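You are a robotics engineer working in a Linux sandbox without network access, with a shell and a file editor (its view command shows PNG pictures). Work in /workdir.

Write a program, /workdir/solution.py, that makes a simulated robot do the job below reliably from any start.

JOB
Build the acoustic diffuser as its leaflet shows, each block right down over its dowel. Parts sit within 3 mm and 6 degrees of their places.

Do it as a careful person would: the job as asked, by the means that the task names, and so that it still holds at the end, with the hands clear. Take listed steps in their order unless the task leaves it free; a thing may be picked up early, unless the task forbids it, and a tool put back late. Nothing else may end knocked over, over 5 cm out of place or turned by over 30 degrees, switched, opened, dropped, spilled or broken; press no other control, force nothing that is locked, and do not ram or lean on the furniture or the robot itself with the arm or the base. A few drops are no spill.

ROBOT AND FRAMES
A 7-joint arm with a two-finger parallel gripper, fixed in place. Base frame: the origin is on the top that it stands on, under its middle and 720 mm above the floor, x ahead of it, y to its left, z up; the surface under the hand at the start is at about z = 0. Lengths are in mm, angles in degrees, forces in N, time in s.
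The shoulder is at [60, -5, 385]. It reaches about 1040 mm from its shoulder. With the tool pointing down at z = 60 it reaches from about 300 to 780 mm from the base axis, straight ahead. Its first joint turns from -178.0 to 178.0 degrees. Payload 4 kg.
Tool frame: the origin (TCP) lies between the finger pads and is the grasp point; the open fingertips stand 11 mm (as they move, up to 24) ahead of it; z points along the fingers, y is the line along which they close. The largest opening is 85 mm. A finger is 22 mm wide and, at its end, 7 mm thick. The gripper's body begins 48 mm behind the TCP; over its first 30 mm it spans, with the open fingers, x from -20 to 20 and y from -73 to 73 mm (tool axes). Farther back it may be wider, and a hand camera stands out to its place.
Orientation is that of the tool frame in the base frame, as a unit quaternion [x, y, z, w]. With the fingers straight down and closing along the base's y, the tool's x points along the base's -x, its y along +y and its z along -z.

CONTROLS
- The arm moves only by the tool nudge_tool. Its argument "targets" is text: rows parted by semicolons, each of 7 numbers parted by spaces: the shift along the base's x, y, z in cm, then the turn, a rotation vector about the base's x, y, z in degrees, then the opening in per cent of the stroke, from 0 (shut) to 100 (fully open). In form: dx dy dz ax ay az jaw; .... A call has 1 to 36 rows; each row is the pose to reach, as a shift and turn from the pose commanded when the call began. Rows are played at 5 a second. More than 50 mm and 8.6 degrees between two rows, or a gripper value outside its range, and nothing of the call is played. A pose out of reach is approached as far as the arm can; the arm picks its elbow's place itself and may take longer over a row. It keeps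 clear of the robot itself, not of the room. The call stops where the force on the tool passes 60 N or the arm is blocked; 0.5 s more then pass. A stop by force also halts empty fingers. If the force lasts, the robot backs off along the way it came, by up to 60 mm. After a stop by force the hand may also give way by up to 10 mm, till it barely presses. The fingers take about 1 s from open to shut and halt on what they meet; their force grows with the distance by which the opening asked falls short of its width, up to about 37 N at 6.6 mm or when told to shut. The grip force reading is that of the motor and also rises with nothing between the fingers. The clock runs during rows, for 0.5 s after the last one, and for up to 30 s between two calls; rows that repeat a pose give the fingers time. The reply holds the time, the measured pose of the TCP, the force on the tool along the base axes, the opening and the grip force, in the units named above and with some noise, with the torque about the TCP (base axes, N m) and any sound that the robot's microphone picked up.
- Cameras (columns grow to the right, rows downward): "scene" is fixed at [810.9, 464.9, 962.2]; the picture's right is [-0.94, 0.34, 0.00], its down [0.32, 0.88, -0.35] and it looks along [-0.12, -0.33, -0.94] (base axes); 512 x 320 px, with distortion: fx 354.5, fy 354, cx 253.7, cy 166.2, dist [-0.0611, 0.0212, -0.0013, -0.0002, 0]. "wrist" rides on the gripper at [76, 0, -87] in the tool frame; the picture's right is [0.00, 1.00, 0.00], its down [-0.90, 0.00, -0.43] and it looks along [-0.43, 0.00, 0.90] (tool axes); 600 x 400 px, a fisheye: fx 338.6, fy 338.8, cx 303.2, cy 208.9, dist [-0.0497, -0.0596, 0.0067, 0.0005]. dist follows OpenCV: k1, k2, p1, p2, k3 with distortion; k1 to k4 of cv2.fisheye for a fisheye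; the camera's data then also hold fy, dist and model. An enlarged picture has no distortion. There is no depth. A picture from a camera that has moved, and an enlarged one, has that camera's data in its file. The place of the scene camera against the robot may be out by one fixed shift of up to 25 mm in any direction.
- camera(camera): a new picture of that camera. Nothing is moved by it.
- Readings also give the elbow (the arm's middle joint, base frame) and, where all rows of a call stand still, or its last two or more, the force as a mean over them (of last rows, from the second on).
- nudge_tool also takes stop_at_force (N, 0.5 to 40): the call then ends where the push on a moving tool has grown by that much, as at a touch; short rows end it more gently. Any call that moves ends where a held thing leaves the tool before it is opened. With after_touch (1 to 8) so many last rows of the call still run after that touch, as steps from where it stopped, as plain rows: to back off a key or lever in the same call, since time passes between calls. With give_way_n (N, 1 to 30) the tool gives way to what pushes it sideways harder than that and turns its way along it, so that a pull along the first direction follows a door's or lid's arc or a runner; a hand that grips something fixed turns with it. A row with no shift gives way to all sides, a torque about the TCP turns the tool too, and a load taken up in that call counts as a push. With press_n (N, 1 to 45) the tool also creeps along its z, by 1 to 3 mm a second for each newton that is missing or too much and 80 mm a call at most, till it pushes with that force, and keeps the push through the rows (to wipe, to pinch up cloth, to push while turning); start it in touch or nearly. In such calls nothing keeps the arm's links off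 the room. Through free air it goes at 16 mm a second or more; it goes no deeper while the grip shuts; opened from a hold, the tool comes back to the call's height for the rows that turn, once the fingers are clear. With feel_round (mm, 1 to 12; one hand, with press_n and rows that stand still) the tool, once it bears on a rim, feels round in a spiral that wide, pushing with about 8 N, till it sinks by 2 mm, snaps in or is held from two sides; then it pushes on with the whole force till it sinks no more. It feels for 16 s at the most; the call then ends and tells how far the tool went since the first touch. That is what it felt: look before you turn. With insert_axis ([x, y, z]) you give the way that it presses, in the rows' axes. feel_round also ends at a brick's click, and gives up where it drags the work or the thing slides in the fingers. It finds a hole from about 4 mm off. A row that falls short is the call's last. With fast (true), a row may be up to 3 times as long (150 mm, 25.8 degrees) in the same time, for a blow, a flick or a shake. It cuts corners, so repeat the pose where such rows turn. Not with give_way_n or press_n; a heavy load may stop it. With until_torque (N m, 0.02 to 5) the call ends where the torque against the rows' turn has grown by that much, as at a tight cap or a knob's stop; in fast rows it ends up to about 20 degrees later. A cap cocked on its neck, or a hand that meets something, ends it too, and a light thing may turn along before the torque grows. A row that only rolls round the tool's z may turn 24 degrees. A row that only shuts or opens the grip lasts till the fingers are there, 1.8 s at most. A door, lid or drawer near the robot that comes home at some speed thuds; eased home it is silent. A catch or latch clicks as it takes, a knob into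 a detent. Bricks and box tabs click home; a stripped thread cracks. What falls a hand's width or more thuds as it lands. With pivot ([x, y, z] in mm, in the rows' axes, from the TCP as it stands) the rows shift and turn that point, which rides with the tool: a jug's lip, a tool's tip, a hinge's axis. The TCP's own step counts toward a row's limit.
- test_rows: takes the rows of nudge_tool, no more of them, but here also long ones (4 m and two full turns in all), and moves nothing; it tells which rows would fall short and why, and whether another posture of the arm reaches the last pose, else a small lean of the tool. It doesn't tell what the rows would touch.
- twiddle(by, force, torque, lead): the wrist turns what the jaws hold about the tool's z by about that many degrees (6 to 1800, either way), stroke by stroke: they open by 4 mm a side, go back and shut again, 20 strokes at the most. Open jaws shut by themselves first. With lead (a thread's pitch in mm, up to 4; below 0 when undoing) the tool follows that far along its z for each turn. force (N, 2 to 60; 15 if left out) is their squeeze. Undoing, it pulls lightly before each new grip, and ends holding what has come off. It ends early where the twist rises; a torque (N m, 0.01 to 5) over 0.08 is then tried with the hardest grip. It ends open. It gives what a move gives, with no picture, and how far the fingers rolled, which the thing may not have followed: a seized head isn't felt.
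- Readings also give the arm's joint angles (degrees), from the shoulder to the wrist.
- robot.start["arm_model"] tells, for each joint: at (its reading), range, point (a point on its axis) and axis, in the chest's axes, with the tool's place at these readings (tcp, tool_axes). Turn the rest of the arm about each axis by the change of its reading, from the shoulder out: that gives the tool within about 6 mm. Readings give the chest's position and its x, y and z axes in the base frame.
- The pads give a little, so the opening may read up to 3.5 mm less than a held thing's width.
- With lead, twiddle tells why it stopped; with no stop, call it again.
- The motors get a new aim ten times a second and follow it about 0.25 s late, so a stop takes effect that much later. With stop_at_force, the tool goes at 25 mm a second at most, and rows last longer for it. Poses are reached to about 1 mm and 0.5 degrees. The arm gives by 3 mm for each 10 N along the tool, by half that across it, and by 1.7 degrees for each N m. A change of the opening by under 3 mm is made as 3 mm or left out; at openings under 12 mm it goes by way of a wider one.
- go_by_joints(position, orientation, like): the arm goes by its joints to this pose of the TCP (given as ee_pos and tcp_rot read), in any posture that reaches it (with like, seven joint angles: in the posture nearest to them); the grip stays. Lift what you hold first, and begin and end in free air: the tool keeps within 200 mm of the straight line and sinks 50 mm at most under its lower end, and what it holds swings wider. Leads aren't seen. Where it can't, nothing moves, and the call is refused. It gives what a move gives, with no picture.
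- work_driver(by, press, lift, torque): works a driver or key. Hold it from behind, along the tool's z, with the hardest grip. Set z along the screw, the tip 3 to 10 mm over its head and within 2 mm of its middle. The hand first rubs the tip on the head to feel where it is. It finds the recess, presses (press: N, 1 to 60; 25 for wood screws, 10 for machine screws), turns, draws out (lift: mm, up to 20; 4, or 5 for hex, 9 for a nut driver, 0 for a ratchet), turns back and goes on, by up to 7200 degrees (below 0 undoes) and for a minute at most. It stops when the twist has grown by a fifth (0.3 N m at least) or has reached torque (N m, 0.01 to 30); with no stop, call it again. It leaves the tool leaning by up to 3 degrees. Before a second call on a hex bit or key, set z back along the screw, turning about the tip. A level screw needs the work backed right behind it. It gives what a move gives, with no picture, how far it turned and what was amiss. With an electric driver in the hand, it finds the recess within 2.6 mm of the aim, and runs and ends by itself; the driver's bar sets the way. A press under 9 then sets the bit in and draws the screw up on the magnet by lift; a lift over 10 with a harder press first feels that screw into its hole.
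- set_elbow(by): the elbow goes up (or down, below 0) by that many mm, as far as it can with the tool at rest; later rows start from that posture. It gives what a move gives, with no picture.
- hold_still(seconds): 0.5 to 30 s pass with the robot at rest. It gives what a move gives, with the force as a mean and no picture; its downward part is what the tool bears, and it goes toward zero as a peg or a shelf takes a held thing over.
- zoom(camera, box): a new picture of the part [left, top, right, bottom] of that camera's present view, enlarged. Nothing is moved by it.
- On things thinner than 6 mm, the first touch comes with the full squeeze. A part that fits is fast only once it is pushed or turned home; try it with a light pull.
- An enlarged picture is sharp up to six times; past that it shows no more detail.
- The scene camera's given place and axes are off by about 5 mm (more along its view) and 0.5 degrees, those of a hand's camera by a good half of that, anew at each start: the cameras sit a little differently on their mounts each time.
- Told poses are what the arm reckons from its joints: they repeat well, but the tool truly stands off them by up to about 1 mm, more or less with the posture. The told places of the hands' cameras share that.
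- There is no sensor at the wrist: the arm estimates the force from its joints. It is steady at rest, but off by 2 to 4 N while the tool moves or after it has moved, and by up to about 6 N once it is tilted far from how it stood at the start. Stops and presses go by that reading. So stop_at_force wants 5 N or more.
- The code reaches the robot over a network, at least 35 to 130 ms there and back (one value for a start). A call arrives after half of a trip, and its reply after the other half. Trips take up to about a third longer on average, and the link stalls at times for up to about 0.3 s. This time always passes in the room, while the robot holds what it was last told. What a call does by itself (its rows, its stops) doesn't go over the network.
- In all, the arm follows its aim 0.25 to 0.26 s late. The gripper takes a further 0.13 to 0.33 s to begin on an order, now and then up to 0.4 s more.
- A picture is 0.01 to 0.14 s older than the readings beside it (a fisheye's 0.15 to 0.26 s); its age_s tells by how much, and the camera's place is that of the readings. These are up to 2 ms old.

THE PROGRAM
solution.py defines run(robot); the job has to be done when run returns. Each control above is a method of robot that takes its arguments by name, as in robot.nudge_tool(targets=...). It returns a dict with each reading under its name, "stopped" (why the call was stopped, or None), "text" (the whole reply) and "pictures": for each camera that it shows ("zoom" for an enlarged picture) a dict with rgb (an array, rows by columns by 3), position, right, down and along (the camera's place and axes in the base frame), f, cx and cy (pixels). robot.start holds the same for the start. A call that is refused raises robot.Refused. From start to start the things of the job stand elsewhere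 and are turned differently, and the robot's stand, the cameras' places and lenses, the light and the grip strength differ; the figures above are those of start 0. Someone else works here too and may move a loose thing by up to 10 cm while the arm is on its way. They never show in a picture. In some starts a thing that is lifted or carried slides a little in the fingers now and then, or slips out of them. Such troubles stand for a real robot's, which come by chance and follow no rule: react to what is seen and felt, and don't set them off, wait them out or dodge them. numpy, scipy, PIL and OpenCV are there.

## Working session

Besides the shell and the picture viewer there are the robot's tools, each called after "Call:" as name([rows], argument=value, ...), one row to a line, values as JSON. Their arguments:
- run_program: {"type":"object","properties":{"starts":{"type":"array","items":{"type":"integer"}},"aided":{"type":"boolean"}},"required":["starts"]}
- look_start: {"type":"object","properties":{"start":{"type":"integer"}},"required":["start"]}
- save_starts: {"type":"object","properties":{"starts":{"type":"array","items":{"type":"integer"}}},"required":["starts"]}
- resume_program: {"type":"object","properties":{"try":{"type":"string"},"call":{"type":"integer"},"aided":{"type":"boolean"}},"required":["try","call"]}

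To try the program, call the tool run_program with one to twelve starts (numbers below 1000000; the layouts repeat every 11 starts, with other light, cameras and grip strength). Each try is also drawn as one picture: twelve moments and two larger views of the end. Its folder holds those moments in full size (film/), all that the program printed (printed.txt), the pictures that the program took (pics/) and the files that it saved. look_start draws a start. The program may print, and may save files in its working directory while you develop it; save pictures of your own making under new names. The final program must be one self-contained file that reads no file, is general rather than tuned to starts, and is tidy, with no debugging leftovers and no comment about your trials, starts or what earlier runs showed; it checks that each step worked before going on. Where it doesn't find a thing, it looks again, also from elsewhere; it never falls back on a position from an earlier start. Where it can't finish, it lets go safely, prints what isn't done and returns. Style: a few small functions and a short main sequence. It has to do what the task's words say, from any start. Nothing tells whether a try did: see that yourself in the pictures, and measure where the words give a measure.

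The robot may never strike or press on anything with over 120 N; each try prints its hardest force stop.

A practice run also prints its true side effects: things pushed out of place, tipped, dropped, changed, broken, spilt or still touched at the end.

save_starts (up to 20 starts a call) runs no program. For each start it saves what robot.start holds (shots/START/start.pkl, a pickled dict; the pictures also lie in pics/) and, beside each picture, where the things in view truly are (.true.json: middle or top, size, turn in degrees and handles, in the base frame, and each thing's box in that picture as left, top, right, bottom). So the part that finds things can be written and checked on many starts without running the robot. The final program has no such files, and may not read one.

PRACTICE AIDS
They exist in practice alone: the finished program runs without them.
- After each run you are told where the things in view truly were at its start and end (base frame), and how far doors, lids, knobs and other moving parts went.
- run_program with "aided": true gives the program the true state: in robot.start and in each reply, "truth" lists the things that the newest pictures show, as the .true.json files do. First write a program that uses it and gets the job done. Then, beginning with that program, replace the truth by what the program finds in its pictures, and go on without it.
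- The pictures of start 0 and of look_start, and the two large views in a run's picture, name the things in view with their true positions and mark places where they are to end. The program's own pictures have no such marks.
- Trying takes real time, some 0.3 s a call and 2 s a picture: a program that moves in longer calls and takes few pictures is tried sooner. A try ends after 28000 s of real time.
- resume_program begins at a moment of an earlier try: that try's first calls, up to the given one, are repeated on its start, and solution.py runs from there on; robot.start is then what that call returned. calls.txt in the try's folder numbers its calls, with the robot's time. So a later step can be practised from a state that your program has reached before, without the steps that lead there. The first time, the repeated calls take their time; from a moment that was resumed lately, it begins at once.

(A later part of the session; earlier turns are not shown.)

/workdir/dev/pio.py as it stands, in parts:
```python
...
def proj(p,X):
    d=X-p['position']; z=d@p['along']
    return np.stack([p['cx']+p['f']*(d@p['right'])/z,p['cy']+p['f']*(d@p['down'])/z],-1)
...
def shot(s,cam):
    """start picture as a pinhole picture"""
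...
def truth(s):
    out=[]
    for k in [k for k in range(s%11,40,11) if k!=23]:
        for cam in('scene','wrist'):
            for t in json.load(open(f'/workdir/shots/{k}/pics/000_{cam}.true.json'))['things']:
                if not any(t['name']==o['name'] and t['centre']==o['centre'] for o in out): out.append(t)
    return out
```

View /workdir/tmp/a.png

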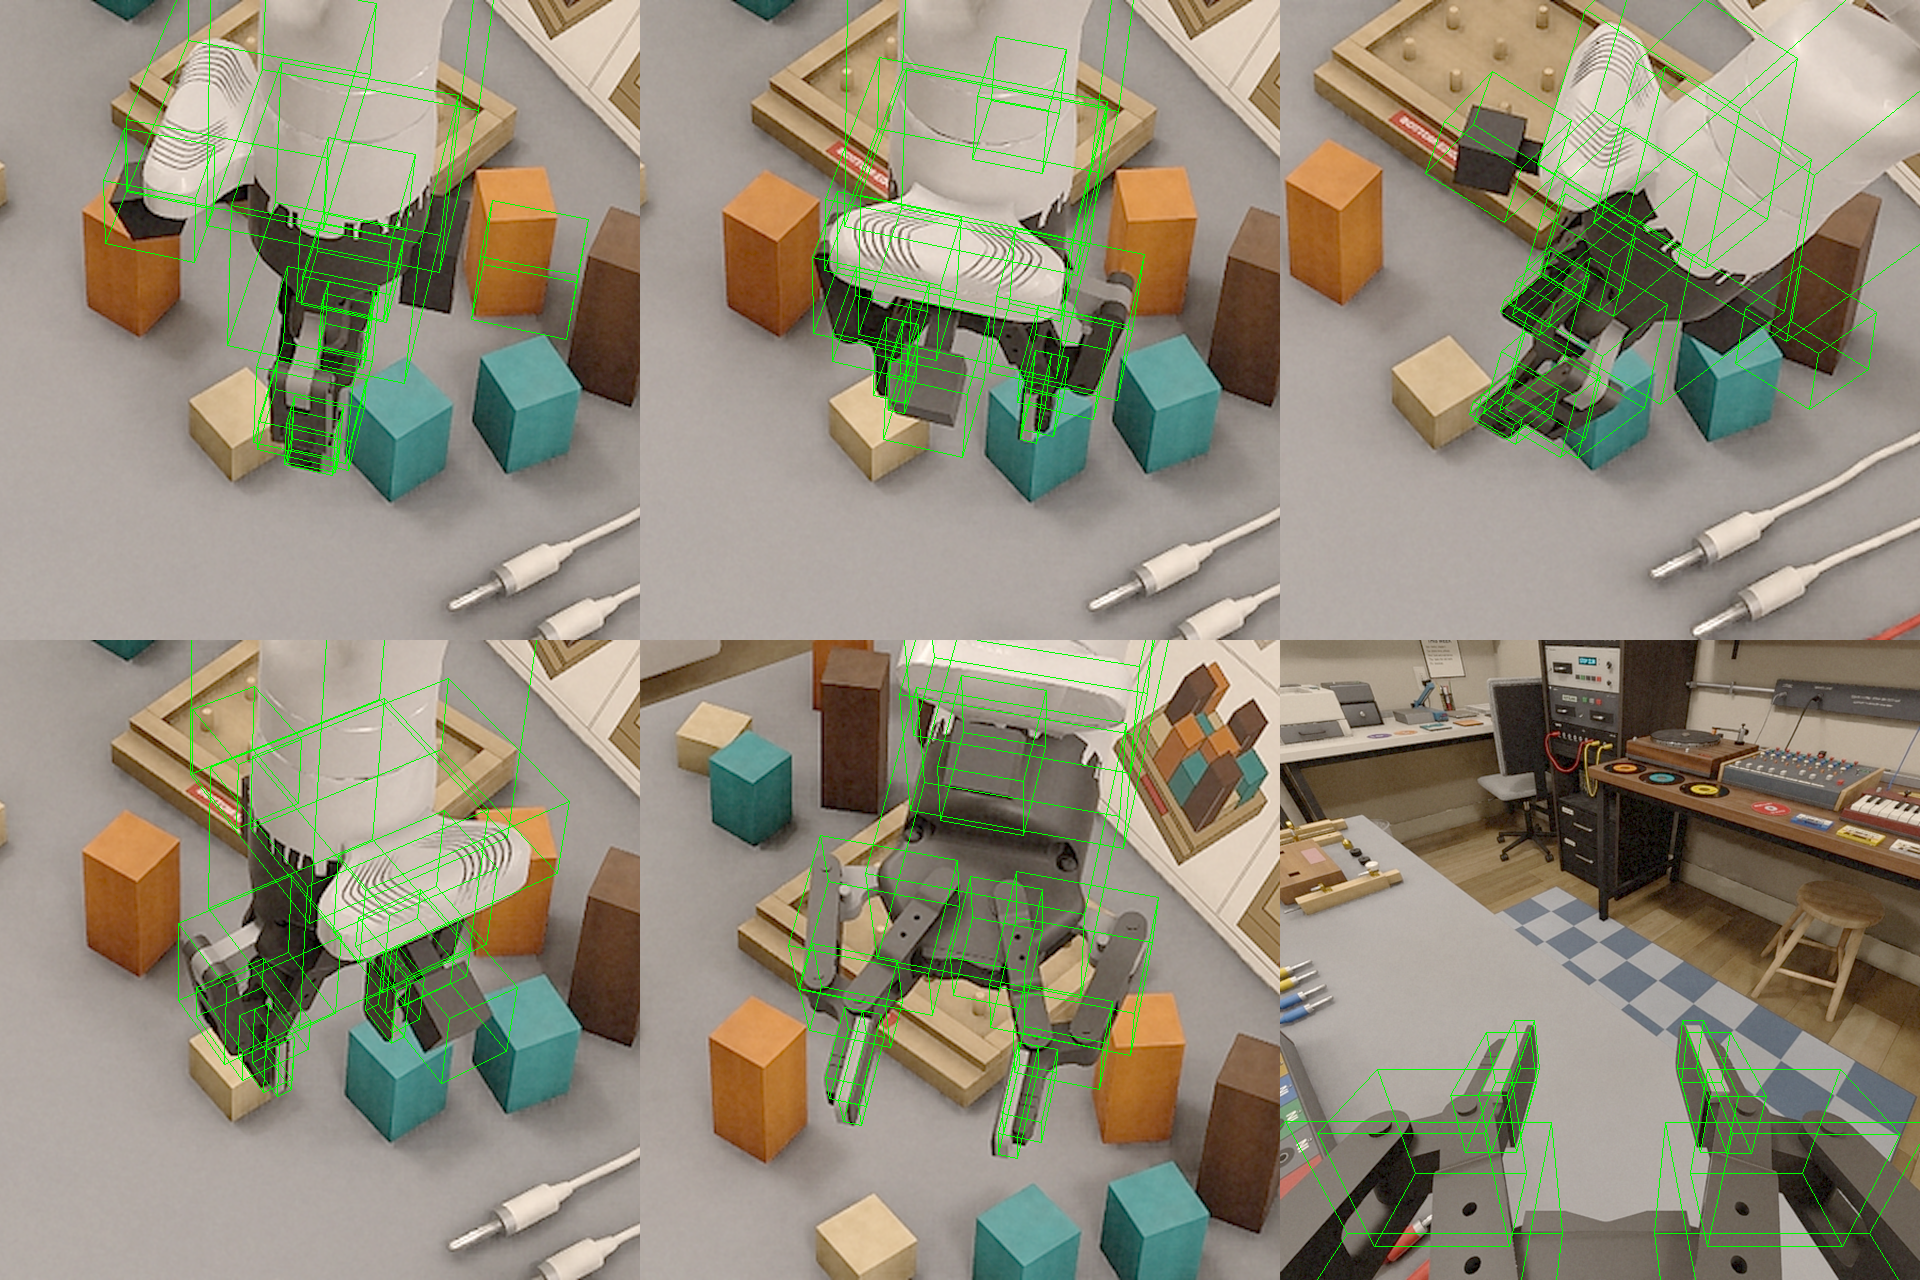

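```bash
cd /workdir; mkdir -p src; cat > src/a_head.py <<'E'
"""Build the acoustic diffuser: read the leaflet's plan, then set each block over its dowel.

Things are found by colour and measured by fitting their edges in enlarged pictures.
Lengths are in mm, angles in degrees and forces in N; poses are 4 x 4 matrices.
"""
import itertools
from functools import cached_property

import cv2
import numpy as np
from scipy import ndimage
from scipy.optimize import least_squares
from scipy.spatial.transform import Rotation

# The kit. The kinds of block are listed in the order of the leaflet's steps.
HEIGHTS = {"short": 30.0, "low": 55.0, "medium": 80.0, "tall": 105.0}
SIDE, PITCH, ROUNDING = 38.0, 39.0, 0.8
FLOOR, RIM, DOWEL_TOP = 20.0, 28.0, 34.0
CELLS = [(column, row) for row in range(3) for column in range(4)]

# The robot.
SHOULDER = np.array([60.0, 0.0, 385.0])
UPPER_ARM, FOREARM, HAND = 421.0, 314.0, 310.0
PICK_OPENING, RELEASE_OPENING = 54.0, 47.0
GRIP_DEPTH = 19.5
LEANS = (0, 8, 15, 20, 25, 30, 35)

# How far a fit may leave its first guess: shifts along, then turns about, the thing's own axes.
ON_TABLE = (10, 10, 1.0, 0.3, 0.3, 10)
IN_HAND = (5, 1.0, 5, 0.4, 3, 0.6)
FREE = (10, 10, 10, 3, 3, 10)

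UP = np.array([0.0, 0.0, 1.0])


class Trouble(Exception):
    """A step did not work out."""


# ---------------------------------------------------------------- geometry

def pose(position=(0, 0, 0), turn=(0, 0, 0)):
    """A pose from a position and either a rotation vector or a rotation matrix."""
    matrix = np.eye(4)
    matrix[:3, :3] = turn if np.ndim(turn) == 2 else Rotation.from_rotvec(turn, degrees=True).as_matrix()
    matrix[:3, 3] = position
    return matrix


def spin(angle):
    return pose(turn=(0, 0, angle))


def raised(place, by):
    return pose((0, 0, by)) @ place


def turn_of(matrix):
    return Rotation.from_matrix(matrix[:3, :3]).as_rotvec(degrees=True)


def apply(matrix, points):
    return np.atleast_2d(points) @ matrix[..., :3, :3].swapaxes(-1, -2) + matrix[..., None, :3, 3]


def unit(vectors):
    return vectors / (np.linalg.norm(vectors, axis=-1, keepdims=True) + 1e-12)


def wrap(angle, period=360.0):
    return (angle + period / 2) % period - period / 2


def bearing(vector):
    return np.degrees(np.arctan2(vector[1], vector[0]))


def towards(angle):
    return spin(angle)[:3, 0]


def apart(a, b):
    """The horizontal distance between two poses."""
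    return np.linalg.norm(a[:2, 3] - b[:2, 3])


def lattice(*axes):
    return np.array(list(itertools.product(*axes)), float)


def span(reach, step):
    return np.arange(-reach, reach + step / 2, step)


def box(low, high):
    """A solid box, as the matrix that maps the cube from -1 to 1 onto it."""
    return pose(np.add(low, high) / 2, np.diag(np.abs(np.subtract(high, low)) / 2))


def corners(boxes):
    return apply(boxes, lattice((-1, 1), (-1, 1), (-1, 1))).reshape(-1, 3)


def grown(boxes, by):
    boxes = boxes.copy()
    boxes[:, :3, :3] *= 1 + by / np.linalg.norm(boxes[:, :3, :3], axis=1, keepdims=True)
    return boxes


def hidden(points, eye, boxes):
    """For each point, whether a box stands between it and the eye."""
    inverse = np.linalg.inv(boxes)
    start = apply(inverse, points)
    way = apply(inverse, eye) - start + 1e-9
    near, far = (-1 - start) / way, (1 - start) / way
    enter, leave = np.minimum(near, far).max(-1), np.maximum(near, far).min(-1)
    return ((leave > np.maximum(enter, 0)) & (enter < 1)).any(0)


def gap(these, those):
    """The least separation between two sets of boxes; below 0 where they overlap."""
    a, b = np.broadcast_arrays(these[:, None, :3].swapaxes(2, 3), those[None, :, :3].swapaxes(2, 3))
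    crossed = np.cross(a[:, :, :3, None], b[:, :, None, :3]).reshape(len(these), len(those), 9, 3)
    axes = unit(np.concatenate([a[:, :, :3], b[:, :, :3], crossed + 1e-6], axis=2))
    extents = np.concatenate([a[:, :, 3:] - b[:, :, 3:], a[:, :, :3], b[:, :, :3]], axis=2)
    along = np.abs(axes @ extents.swapaxes(2, 3))
    return (along[..., 0] - along[..., 1:].sum(-1)).max(-1).min()


# ---------------------------------------------------------------- shapes

def edge(start, end, face_a, face_b, rounding=ROUNDING, step=3.0):
    """Samples along an edge: place, direction, the normals of its two faces, and its rounding."""
    length = np.linalg.norm(np.subtract(end, start))
    way = np.subtract(end, start) / length
    places = start + np.linspace(2, length - 2, int(length / step))[:, None] * way
    return np.hstack([places, np.tile([*way, *face_a, *face_b, rounding], (len(places), 1))])


def ring(x, y, z, side, facing=UP, **options):
    """The four edges of a level rectangle; their side faces look out (side 1), in (-1) or are none (0)."""
    points = np.array([(x[0], y[0], z), (x[1], y[0], z), (x[1], y[1], z), (x[0], y[1], z)], float)
    return [edge(a, b, facing, side * unit(np.cross(b - a, UP)) if side else facing, **options)
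            for a, b in zip(points, np.roll(points, -1, axis=0))]


def cell_centre(cell):
    """A dowel's foot in the board's frame, whose -y side bears the label."""
    return np.array([(cell[0] - 1.5) * PITCH, (cell[1] - 1) * PITCH + 8, FLOOR])


def block_shape(height):
    """Solids and edges of a block; its origin is the mouth of its hole."""
    half = SIDE / 2
    sides = (-half, half)
    edges = ring(sides, sides, height, 1) + ring(sides, sides, 0, 1, -UP)
    edges += [edge((x, y, 0), (x, y, height), (x / half, 0, 0), (0, y / half, 0)) for x in sides for y in sides]
    return np.array([box((-half, -half, 0), (half, half, height))]), np.vstack(edges)


def board_shape():
    solids = [box((-92.5, -81, 0), (92.5, 81, FLOOR))]
    solids += [box((x, -65, FLOOR), (x + 14, 81, RIM)) for x in (-92.5, 78.5)]
    solids += [box((-92.5, y, FLOOR), (92.5, y + 14, RIM)) for y in (-65, 67)]
    edges = ring((-92.5, 92.5), (-65, 81), RIM, 1, step=4) + ring((-78.5, 78.5), (-51, 67), RIM, -1, step=4)
    edges += [line for i, line in enumerate(ring((-92.5, 92.5), (-81, -66), FLOOR, 1, step=4)) if i != 2]
    for cell in CELLS:
        foot = cell_centre(cell)
        solids.append(box(foot - (4, 4, 0), foot + (4, 4, DOWEL_TOP - FLOOR)))
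        edges += [[*(foot + 2.5 * towards(angle) + (DOWEL_TOP - FLOOR + 0.01) * UP), *towards(angle + 90), *UP, *UP, 0]
                  for angle in range(0, 360, 45)]
    return np.array(solids), np.vstack(edges)


SHEET = pose((0, -96.0, 4.0), (60, 0, 0))
PLAN = SHEET @ pose((127.0, 64.0, 0), np.diag((0.64, 0.64, 0)))


def leaflet_shape():
    """A sheet that leans on a stand; the plan on it is the board, drawn smaller."""
    solids = [SHEET @ box((-210, 0, -4), (210, 302, 0)), box((-170, -15, 0), (170, 97, 130))]
    lines = ring((-210, 210), (0, 302), 0, 0, rounding=0, step=8)
    drawn = ring((-92.5, 92.5), (-81, 81), 0, 0, rounding=0, step=6)
    drawn += [edge((x, -50, 0), (x, 66, 0), UP, UP, 0, 6) for x in span(78, PITCH)]
    drawn += [edge((-78, y, 0), (78, y, 0), UP, UP, 0, 6) for y in span(58.5, PITCH) + 8]
    edges = np.vstack(lines + drawn)
    count = sum(map(len, lines))
    edges[:count, :3], edges[count:, :3] = apply(SHEET, edges[:count, :3]), apply(PLAN, edges[count:, :3])
    edges[:, 3:12] = (edges[:, 3:12].reshape(-1, 3) @ SHEET[:3, :3].T).reshape(-1, 9)
    return np.array(solids), edges


SHAPES = {"board": board_shape(), "leaflet": leaflet_shape(),
          **{kind: block_shape(height) for kind, height in HEIGHTS.items()}}
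TABLE = np.array([box((-2000, -2000, -50), (2000, 2000, 0))])


def fingertip(opening):
    """How far the fingertips stand ahead of the TCP."""
    return np.sqrt(57.5 ** 2 - (opening / 2 - 5.7) ** 2) - 33


def finger_boxes(opening):
    pad, tip = opening / 2, fingertip(opening)
    parts = [((-11, pad, tip - 38), (11, pad + 7.5, tip)), ((-9, pad, tip - 38), (9, pad + 15, tip - 8)),
             ((-15, pad, tip - 58), (15, pad + 32, tip - 37)), ((-20, 10, -85), (20, 60 + 0.3 * pad, tip - 52))]
    return np.array([box(np.multiply(low, (1, side, 1)), np.multiply(high, (1, side, 1)))
                     for low, high in parts for side in (-1, 1)] + [box((-20, -40, -85), (20, 40, -63))])


WRIST_BOXES = np.array([box((-39, -42, -145), (39, 42, -75)), box((-56, -24, -130), (-30, 24, -80)),
                        box((30, -16, -120), (98, 16, -80)), box((0, -47, -190), (80, 47, -145)),
                        box((-47, -47, -355), (47, 47, -135))])


class Thing:
    """A board, leaflet or block at a pose in the base frame."""

    def __init__(self, kind, place):
        self.kind, self.pose = kind, place

    @property
    def boxes(self):
        return self.pose @ SHAPES[self.kind][0]

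    @property
    def middle(self):
        return self.boxes[0, :3, 3]


def boxes_of(things):
    return np.concatenate([thing.boxes for thing in things] + [np.empty((0, 4, 4))])


E
cat > src/b_vision.py <<'E'
# ---------------------------------------------------------------- pictures

class Picture:
    """An enlarged (pinhole) picture, with the parts of the hand that stand in its view."""

    def __init__(self, data, mount=np.eye(4), hand=np.empty((0, 4, 4))):
        self.rgb = np.float32(data["rgb"])
        self.focus, self.centre = data["f"], np.array([data["cx"], data["cy"]])
        axes = Rotation.from_matrix(np.column_stack([data["right"], data["down"], data["along"]]))
        self.told = pose(data["position"], axes.as_matrix())
        self.pose, self.hand = self.told @ mount, hand

    @property
    def eye(self):
        return self.pose[:3, 3]

    def project(self, points):
        local = (points - self.eye) @ self.pose[:3, :3]
        return self.centre + self.focus * local[..., :2] / np.maximum(local[..., 2:], 1e-3)

    def rays(self, pixels):
        return np.insert((pixels - self.centre) / self.focus, 2, 1, axis=-1) @ self.pose[:3, :3].T

    def shows(self, points, boxes):
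        pixels = self.project(points)
        inside = ((pixels > 3) & (pixels < np.array(self.rgb.shape[1::-1]) - 4)).all(-1)
        return inside & ~hidden(points, self.eye, np.concatenate([self.hand, boxes]))

    def read(self, layer, points):
        """A layer's values where the points are seen; 0 outside the picture."""
        pixels = np.rint(self.project(points)).clip(-1, layer.shape[1::-1]).astype(int) + 1
        padded = cv2.copyMakeBorder(layer, 1, 1, 1, 1, cv2.BORDER_CONSTANT, value=0)
        return padded[pixels[..., 1], pixels[..., 0]]

    @cached_property
    def smooth(self):
        return cv2.GaussianBlur(self.rgb, (0, 0), 0.7)

    @cached_property
    def slopes(self):
        """The products xx, xy and yy of the colour gradient, levelled so that faint edges count too."""
        dx, dy = (cv2.Sobel(self.smooth, -1, *order) / 8 for order in ((1, 0), (0, 1)))
        products = np.dstack([(dx * dx).sum(2), (dx * dy).sum(2), (dy * dy).sum(2)])
        return products / (products[..., :1] + products[..., 2:] + 60)

    @cached_property
    def colours(self):
        """Masks of the kit's colours, judged against the picture's own greys."""
        log = np.log(self.smooth + 4)
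        red, yellow, light = log[..., 0] - log[..., 1], log[..., 1] - log[..., 2], log.mean(2)
        grey = (np.abs(red - 0.05) < 0.13) & (np.abs(yellow - 0.08) < 0.16) & (light > np.log(60))
        red, yellow, light = (layer - np.median(layer[grey] if grey.any() else layer) for layer in (red, yellow, light))
        glaring = (self.smooth[..., 0] > 245) & (yellow > 0.15) & (red < 0.3)
        wood = ((red > 0.07) & (yellow > 0.16) & (yellow > 1.45 * red) & (red < 0.4)) | glaring
        warm = (red > 0.12) & ~wood
        orange = warm & (red > 0.3) & (yellow + 0.45 * light > 0.3)
        label = warm & (red > 0.25) & (yellow < 0.45 * red)
        masks = {"short": wood, "low": red < -0.3, "medium": orange, "label": label,
                 "tall": warm & ~orange & ~label & (light < -0.05),
                 "grey": (np.abs(red) < 0.1) & (np.abs(yellow) < 0.17) & (light > -1)}
        masks["block"] = np.any([masks[kind] for kind in HEIGHTS], axis=0)
        return {name: np.float32(mask) for name, mask in masks.items()}


# ---------------------------------------------------------------- fitting

def outline(thing, picture, others):
    """The thing's edge samples that face the camera: points, normals in the picture, weights, and which are seen."""
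    solids, edges = SHAPES[thing.kind]
    places, ways, face_a, face_b, rounding = np.split(edges, (3, 6, 9, 12), axis=1)
    eye = apply(np.linalg.inv(thing.pose), picture.eye)
    sight = unit(eye - places)
    facing = np.array([(face_a * sight).sum(1), (face_b * sight).sum(1)])
    crease = facing.min(0) > 0
    sideways = unit(np.cross(ways, sight))
    sideways *= np.sign((sideways * (face_a + face_b)).sum(1, keepdims=True))
    bulge = np.where(crease[:, None], unit(face_a + face_b), sideways)
    front = (facing.max(0) > 0.02) & ~hidden(places, eye, grown(solids, -0.5))
    points = apply(thing.pose, (places + rounding * (bulge - face_a - face_b))[front])
    along = unit(picture.project(points + 0.1 * ways[front] @ thing.pose[:3, :3].T) - picture.project(points))
    weights = np.where(crease & (rounding[:, 0] > 0), 0.4, 1.0)[front]
    seen = picture.shows(points, grown(boxes_of(others), -0.3))
    return points[seen], along[seen][:, ::-1] * (1, -1), weights[seen], seen


def nearest_edges(picture, pixels, normals, reach):
    """How far along its normal each pixel lies from a colour edge, and whether there is one."""
    steps = span(reach + 1, 0.5)
    lines = pixels[:, None] + steps[:, None] * normals[:, None]
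    beside = normals[:, None, ::-1] * (1, -1)
    profile = sum(cv2.remap(picture.smooth, np.float32(lines + shift * beside), None, cv2.INTER_CUBIC,
                            borderMode=cv2.BORDER_REPLICATE) for shift in (-2, -1, 0, 1, 2)) / 5
    slope = np.linalg.norm(profile[:, 2:] - profile[:, :-2], axis=2)
    before, here, after = slope[:, :-2], slope[:, 1:-1], slope[:, 2:]
    merit = np.where((here > before) & (here >= after), here * np.exp(-(steps[2:-2] / reach) ** 2), 0)
    best = np.arange(len(pixels)), merit.argmax(1)
    fraction = 0.25 * (before[best] - after[best]) / (before[best] - 2 * here[best] + after[best] - 1e-9)
    return steps[2:-2][best[1]] + fraction.clip(-0.5, 0.5), merit[best] > 3


def search(thing, picture, others, turns, shifts, step):
    """Move the thing by the turn and the shift (own axes) that lay its edges best on the picture's."""
    scale = picture.focus / np.linalg.norm(thing.middle - picture.eye)
    slopes = cv2.GaussianBlur(picture.slopes, (0, 0), max(0.5, 0.4 * step * scale))
    offsets = shifts @ thing.pose[:3, :3].T
    found = [(0.0, thing.pose)]
    for turn in turns:
        trial = Thing(thing.kind, thing.pose @ turn)
        points, normals, _, _ = outline(trial, picture, others)
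        nx, ny = normals.T
        across = np.column_stack([nx * nx - 0.3 * ny * ny, 2.6 * nx * ny, ny * ny - 0.3 * nx * nx])
        merits = (picture.read(slopes, points + offsets[:, None]) * across).sum((1, 2)) / (len(points) + 10)
        found.append((merits.max(), pose(offsets[merits.argmax()]) @ trial.pose))
    thing.pose = max(found, key=lambda entry: entry[0])[1]


def refine(thing, picture, others, slack):
    """Fit the thing's pose to the picture's edges; gives the shares of its edges that match and that are seen."""
    guess, stiffness = thing.pose, 1 / np.square(slack)
    for reach in (5, 4, 3, 2.5, 2.5):
        points, normals, weights, seen = outline(thing, picture, others)
        if len(points) < 12:
            return 0.0, 0.0
        pixels = picture.project(points)
        offsets, found = nearest_edges(picture, pixels, normals, reach)
        size = (points - picture.eye) @ picture.pose[:3, 2] / picture.focus
        tilt = ((pixels - picture.centre) * normals).sum(1) / picture.focus
        pull = np.column_stack([normals, -tilt]) @ picture.pose[:3, :3].T @ thing.pose[:3, :3]
        slopes = np.hstack([pull, np.radians(np.cross(apply(np.linalg.inv(thing.pose), points), pull))])
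        drift = np.linalg.inv(guess) @ thing.pose
        drift, change = np.r_[drift[:3, 3], turn_of(drift)], np.zeros(6)
        for softness in (reach / 2, reach / 4, reach / 5):
            misfit = offsets - slopes @ change / size
            trust = found * weights / (0.2 + 0.1 * size ** 2) / (1 + (misfit / softness) ** 2) ** 2
            change = np.linalg.solve((slopes.T * trust) @ slopes + np.diag(stiffness),
                                     (slopes.T * trust) @ (offsets * size) - stiffness * drift)
        thing.pose = thing.pose @ pose(change[:3], change[3:])
    return np.mean(found & (np.abs(misfit) < 0.7 + 0.2 / size)), seen.mean()


def settle(thing, picture, others, reach, angle, step=1.5, slack=ON_TABLE):
    """Fit a thing that stands within reach and angle of its pose."""
    radius = np.linalg.norm(SHAPES[thing.kind][0][0, :2, :2])
    turns = [spin(turn) for turn in span(angle, angle / np.ceil(np.radians(angle) * radius / step / 1.5))]
    search(thing, picture, others, turns, lattice(span(reach, step), span(reach, step), [0]), step)
    return refine(thing, picture, others, slack)


def colour_match(block, picture, others):
    """How far the block's faces show its colour, and its surroundings do not."""
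    solid = block.boxes[0]
    faces = apply(solid, np.vstack([np.roll(lattice(span(0.6, 0.6), span(0.6, 0.6), (-1, 1)), axis, 1)
                                    for axis in range(3)]))
    faces = faces[picture.shows(faces, grown(boxes_of([block, *others]), -0.5))]
    around = corners(grown(block.boxes, 5))
    around = around[picture.shows(around, boxes_of([block, *others]))]
    mask = picture.colours[block.kind]
    inside = picture.read(mask, faces).sum() / max(len(faces), 4)
    return inside - 0.5 * picture.read(mask, around).sum() / max(len(around), 2)


# ---------------------------------------------------------------- finding

def ground(centre, reach, step):
    """A grid of points on the table, as rows by columns by 3."""
    x, y = np.meshgrid(span(reach, step) + centre[0], span(reach, step) + centre[1])
    return np.dstack([x, y, np.zeros_like(x)])


def stencil(points, weights, step):
    """A filter kernel that sums a ground map at the given points."""
    cells = np.rint(points[:, :2] / step).astype(int)
    reach = np.abs(cells).max()
    kernel = np.zeros((2 * reach + 1, 2 * reach + 1), np.float32)
    np.add.at(kernel, (cells[:, 1] + reach, cells[:, 0] + reach), weights)
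    return kernel


def guess_board(picture, centre, reach):
    """The pose, up to a half turn, of the best board-sized patch of wood on the grey table, and its merit."""
    step = 4.0
    grid, colours = ground(centre, reach, step), picture.colours
    solid = np.minimum(*(picture.read(colours["block"] + colours["label"], grid + z * UP) for z in (2, FLOOR)))
    wood = picture.read(colours["short"], grid + RIM * UP)
    points = lattice(span(112, step), span(100, step), [0])
    beyond = (np.abs(points[:, :2]) - (92.5, 81)).max(1)
    inner, rim, outer = beyond < 0, (beyond < 0) & (beyond > -24), beyond > 2
    found = []
    for angle in range(0, 180, 4):
        turned = apply(spin(angle), points)
        merit = cv2.filter2D(solid, -1, stencil(turned, 0.5 * inner / inner.sum() - outer / outer.sum(), step))
        merit += cv2.filter2D(wood, -1, stencil(turned, 0.5 * rim / rim.sum(), step))
        found.append((merit.max(), pose(grid.reshape(-1, 3)[merit.argmax()], (0, 0, angle))))
    return max(found, key=lambda entry: entry[0])


def fit_board(picture, guess, others, reach=10, angle=6):
    """The board near a guess, turned so that its label is on its -y side, or None."""
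    found = []
    for flip in (0, 180):
        board = Thing("board", guess @ spin(flip))
        match, seen = settle(board, picture, others, reach, angle, 2.0)
        found.append((match, seen, board))
    match, seen, board = max(found, key=lambda entry: entry[0])
    return board if match > 0.6 and seen > 0.35 else None


def guess_blocks(picture, kind, centre):
    """Places where an upright block of this kind would fill its colour's patch."""
    grid, height = ground(centre, 540, 3.0), HEIGHTS[kind]
    filled = np.min([picture.read(picture.colours[name], grid + z * UP)
                     for name, z in (("block", 3), (kind, 0.6 * height), (kind, height - 1))], axis=0)
    merit = cv2.GaussianBlur(filled, (0, 0), 3.5) - 0.6 * cv2.blur(filled, (35, 35))
    peaks = (merit == cv2.dilate(merit, np.ones((9, 9)))) & (merit > 0.42)
    return grid[peaks][np.argsort(-merit[peaks])][:12]


def block_merit(block, picture, others, reach, angle):
    """Fit a block; gives how well the picture bears it out (0 to 1), or None if too little of it is seen."""
    match, seen = settle(block, picture, others, reach, angle)
    return min(match, colour_match(block, picture, others)) if seen > 0.5 else None


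def plan_points(cells, x=(0,), y=(0,)):
    """Points of the plan's cells in the leaflet's frame."""
    return apply(PLAN, np.array([cell_centre(cell) + offset for cell in cells for offset in lattice(x, y, [0])]))


def guess_leaflet(picture):
    """The leaflet's pose that lays its plan best over the picture's colours, trying each teal patch as each cell."""
    colours = picture.colours
    labels, count = ndimage.label(cv2.erode(colours["low"], np.ones((3, 3))))
    if not count:
        return None
    patches = np.array(ndimage.center_of_mass(labels > 0, labels, range(1, count + 1)))[:, ::-1]
    rays, cells = picture.rays(patches)[:40], plan_points(CELLS)
    spots = picture.eye + rays[:, None] * ((cells[:, 2] - picture.eye[2]) / rays[:, 2:])[..., None]
    frame = apply(PLAN, np.vstack([lattice((-85, 85), span(70, 35), [0]), lattice(span(40, 40), (-58, 74), [0])]))
    margin = apply(PLAN, np.vstack([lattice((-102, 102), span(70, 35), [0]), lattice(span(60, 30), [-90], [0])]))
    found = []
    for angle in range(0, 360, 3):
        origins = (spots - apply(spin(angle), cells)).reshape(-1, 1, 3)
        merit = sum(picture.read(colours[name], origins + apply(spin(angle), points)).mean(1)
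                    for name, points in (("short", frame), ("grey", margin)))
        merit += sum(picture.read(colours[kind], origins + apply(spin(angle), cells)).sum(1).clip(0, 3) / 6
                     for kind in HEIGHTS)
        merit *= (picture.eye - origins[:, 0]) @ towards(angle - 90) > 0
        found.append((merit.max(), pose(origins[merit.argmax(), 0], (0, 0, angle))))
    merit, place = max(found, key=lambda entry: entry[0])
    return Thing("leaflet", place) if merit > 2.8 else None


def plan_votes(leaflet, picture, others):
    """For each cell of the plan and each kind of block, the share of the cell seen in that kind's colour."""
    points = apply(leaflet.pose, plan_points(CELLS, span(10, 10), span(10, 10)))
    seen = picture.shows(points, grown(boxes_of(others), 3))
    return np.array([(picture.read(picture.colours[kind], points) * seen).reshape(len(CELLS), -1).mean(1)
                     for kind in HEIGHTS]).T


def fit_mount(sightings):
    """The hand camera's true pose in its told one that makes views of the board agree, and their misfit."""
    points = corners(SHAPES["board"][0][:1])
    seen = [apply(np.linalg.inv(picture.pose) @ board.pose, points) for picture, board in sightings]
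    first = sightings[0][1].pose

    def misfits(x):
        mount, board = pose(x[:3], x[3:6]), pose((first[0, 3] + x[6], first[1, 3] + x[7], x[8]), x[9:])
        placed = apply(board @ spin(bearing(first[:, 0])), points)
        errors = [apply(picture.told @ mount, local) - placed for (picture, _), local in zip(sightings, seen)]
        return np.r_[np.ravel(errors) / 1.5, x / (4, 4, 4, 0.5, 0.5, 0.5, 100, 100, 0.3, 0.1, 0.1, 100)]

    fit = least_squares(misfits, np.zeros(12), loss="soft_l1")
    return pose(fit.x[:3], fit.x[3:6]), 1.5 * np.abs(fit.fun[:-12]).max()


E
cat > src/c_arm.py <<'E'
# ---------------------------------------------------------------- the arm

def tool_pose(position, heading, lean):
    """The fingers point down, leaning towards the heading, which is also the camera's side."""
    return pose(position) @ spin(heading) @ pose(turn=(0, -lean, 0)) @ pose(turn=(180, 0, 0))


def stance(tool):
    """A tool pose's heading and lean."""
    heading = bearing(tool[:3, 1]) + 90
    return heading, np.degrees(np.arctan2(tool[:3, 2] @ towards(heading), -tool[2, 2]))


def azimuth(position):
    return bearing(position[:2] - SHOULDER[:2])


def roll(tool):
    """The heading as seen from the shoulder; the last joint stands at about this angle."""
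    return wrap(stance(tool)[0] - azimuth(tool[:3, 3]))


def wrist_and_elbow(tool):
    wrist = tool[:3, 3] - HAND * tool[:3, 2]
    line, length = unit(wrist - SHOULDER), np.linalg.norm(wrist - SHOULDER)
    along = min((UPPER_ARM ** 2 - FOREARM ** 2 + length ** 2) / (2 * length), UPPER_ARM)
    return wrist, SHOULDER + along * line + np.sqrt(UPPER_ARM ** 2 - along ** 2) * unit(UP - line[2] * line)


def reach_margin(tool):
    """About how many mm the pose lies within the arm's easy reach."""
    wrist, elbow = wrist_and_elbow(tool)
    stretch = np.linalg.norm(wrist - SHOULDER)
    bend = np.degrees(np.arccos(unit(wrist - elbow) @ tool[:3, 2]))
    return min(722 - stretch, stretch - 280, 4 * (112 - bend))


def within_reach(tool):
    """The pose, drawn towards the middle of the arm's range as far as is needed."""
    outward = towards(azimuth(tool[:3, 3]))
    sign = np.sign(480 - (wrist_and_elbow(tool)[0] - SHOULDER) @ outward)
    for _ in range(80):
        if reach_margin(tool) > 0:
            break
        tool = pose(5 * sign * outward) @ tool
    return tool


def arm_boxes(tool, opening):
    wrist, elbow = wrist_and_elbow(tool)
    way = unit(elbow - wrist)
    side = unit(np.cross(way, UP + 1e-3))
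    forearm = pose(wrist, np.column_stack([side, np.cross(way, side), way])) @ box((-50, -50, 0), (50, 50, FOREARM))
    return np.concatenate([tool @ finger_boxes(opening), tool @ WRIST_BOXES, [forearm]])


def straight(start, end, step):
    """Poses along a straight line, at most one step and one row's turn apart."""
    shift, turn = end[:3, 3] - start[:3, 3], turn_of(end @ np.linalg.inv(start))
    count = int(max(np.linalg.norm(shift) / step, np.linalg.norm(turn) / 7)) + 1
    return [pose(start[:3, 3] + t * shift, pose(turn=t * turn)[:3, :3] @ start[:3, :3])
            for t in np.arange(1, count + 1) / count]


class Arm:
    """The robot's controls, in terms of poses in the base frame."""

    def __init__(self, robot):
        self.robot, self.lens = robot, robot.start["pictures"]["wrist"]
        self.jaw, self.aim, self.mount = robot.start["opening"], None, np.eye(4)
        self.take(robot.start)
        self.camera = np.linalg.inv(self.pose) @ Picture(self.lens).told

    def take(self, reply):
        """Note a reply's readings. The aim is kept within the play that the arm leaves around it."""
        self.pose = pose(reply["ee_pos"], Rotation.from_quat(reply["tcp_rot"]).as_matrix())
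        self.opening, self.force, self.stopped = reply["opening"], np.array(reply["force"]), reply["stopped"]
        self.last_joint, self.elbow = reply["joint angles"][6], np.array(reply["elbow"])
        aim = self.pose if self.aim is None else self.aim
        turn = pose(turn=turn_of(aim @ np.linalg.inv(self.pose)).clip(-0.35, 0.35))
        self.aim = pose(self.pose[:3, 3] + (aim - self.pose)[:3, 3].clip(-0.8, 0.8), (turn @ self.pose)[:3, :3])

    def follow(self, poses, **options):
        """Play the poses as rows; tells whether the last one was reached without a stop."""
        for first in range(0, len(poses), 36):
            batch = poses[first:first + 36]
            rows = [[*(row - self.aim)[:3, 3] / 10, *turn_of(row @ np.linalg.inv(self.aim)), min(self.jaw / 0.85, 100)]
                    for row in batch]
            reply = self.robot.nudge_tool(targets="; ".join(" ".join(f"{v:.4f}" for v in row) for row in rows), **options)
            self.aim = batch[-1]
            self.take(reply)
            if self.stopped or np.linalg.norm((batch[-1] - self.pose)[:3, 3]) > 8:
                return False
        return True

    def glide(self, target, step=30.0, **options):
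        return self.follow(straight(self.aim, target, step) + [target], **options)

    def grip(self, opening):
        self.jaw = opening
        self.follow([self.aim])

    def look(self, points):
        """An enlarged picture from the hand camera that takes in the points as far as it can."""
        local = unit(apply(np.linalg.inv(self.pose @ self.camera), points))
        pixels = (self.lens["cx"], self.lens["cy"]) + self.lens["f"] * np.arccos(local[:, 2:]) * unit(local[:, :2])
        rows, columns = self.lens["rgb"].shape[:2]
        limits = np.array([(columns - rows) / 2, 0]), np.array([(columns + rows) / 2, rows])
        low, high = (pixels.min(0) - 8).clip(limits[0], limits[1] - 100), pixels.max(0) + 8
        high = high.clip(low + 100, limits[1])
        data = self.robot.zoom(camera="wrist", box=[int(v) for v in (*low, *high)])["pictures"]["zoom"]
        return Picture(data, self.mount, grown(self.pose @ finger_boxes(self.opening), -0.5))


E
cat > dev/build.sh <<'E'
#!/bin/bash
# usage: build.sh [extra files]
cd /workdir; cat src/[a-z]_*.py "$@" > solution.py; python3 -m py_compile solution.py
E
chmod +x dev/build.sh; cat src/[a-c]_*.py > dev/core.py
cat > tmp/m.py <<'E'
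import sys; sys.path.insert(0,'dev')
from pio import *; from core import *; import time
for s in [k for k in range(40) if k!=23]:
    B=[t for t in truth(s) if 'board' in t['name']][0]
    p=Picture(shot(s,'scene')); t=time.time(); m,g=guess_board(p,(500,0),800)
    print(s,round(float(m),2),np.round(g[:2,3]-B['centre'][:2]),round(wrap(bearing(g[:,0])-B['yaw'],180)),end=' | ')
print(time.time()-t)
E
python3 tmp/m.py
```

```text
0 0.87 [7. 1.] 2 | 1 0.84 [-1. -9.] -2 | 2 0.88 [-6.  6.] -1 | 3 0.86 [-9. 17.] 2 | 4 0.82 [-10.   0.] 3 | 5 0.84 [ -5. -17.] 1 | 6 0.84 [  4. -10.] -2 | 7 0.73 [ -4. -27.] 1 | 8 0.86 [-7. 10.] -1 | 9 0.89 [-5. 15.] 1 | 10 0.88 [-27. -10.] -1 | 11 0.81 [-1.  9.] 2 | 12 0.84 [-17.  -1.] -2 | 13 0.88 [-14.  -2.] -1 | 14 0.66 [-29.  -3.] -2 | 15 0.83 [-6.  8.] 3 | 16 0.85 [-17.   3.] 1 | 17 0.83 [8. 6.] -2 | 18 0.85 [-8. -7.] 1 | 19 0.85 [ 13. -10.] -1 | 20 0.88 [-13.   3.] 1 | 21 0.85 [1. 6.] -1 | 22 0.86 [11.  5.] 2 | 24 0.82 [-14. -18.] -1 | 25 0.88 [11.  1.] 2 | 26 0.84 [-10. -12.] 3 | 27 0.84 [-9. -5.] 1 | 28 0.81 [  0. -14.] -2 | 29 0.86 [-12.  -7.] 1 | 30 0.86 [-11.  -6.] -1 | 31 0.87 [ 3. 11.] 1 | 32 0.86 [ 9. 10.] -1 | 33 0.86 [-1. -7.] 2 | 34 0.85 [-13.   7.] -2 | 35 0.84 [ 10. -14.] 3 | 36 0.84 [-13.   9.] -2 | 37 0.81 [-10.  12.] -1 | 38 0.85 [11. -1.] 1 | 39 0.71 [16. 14.] -2 | 1.7531187534332275
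```

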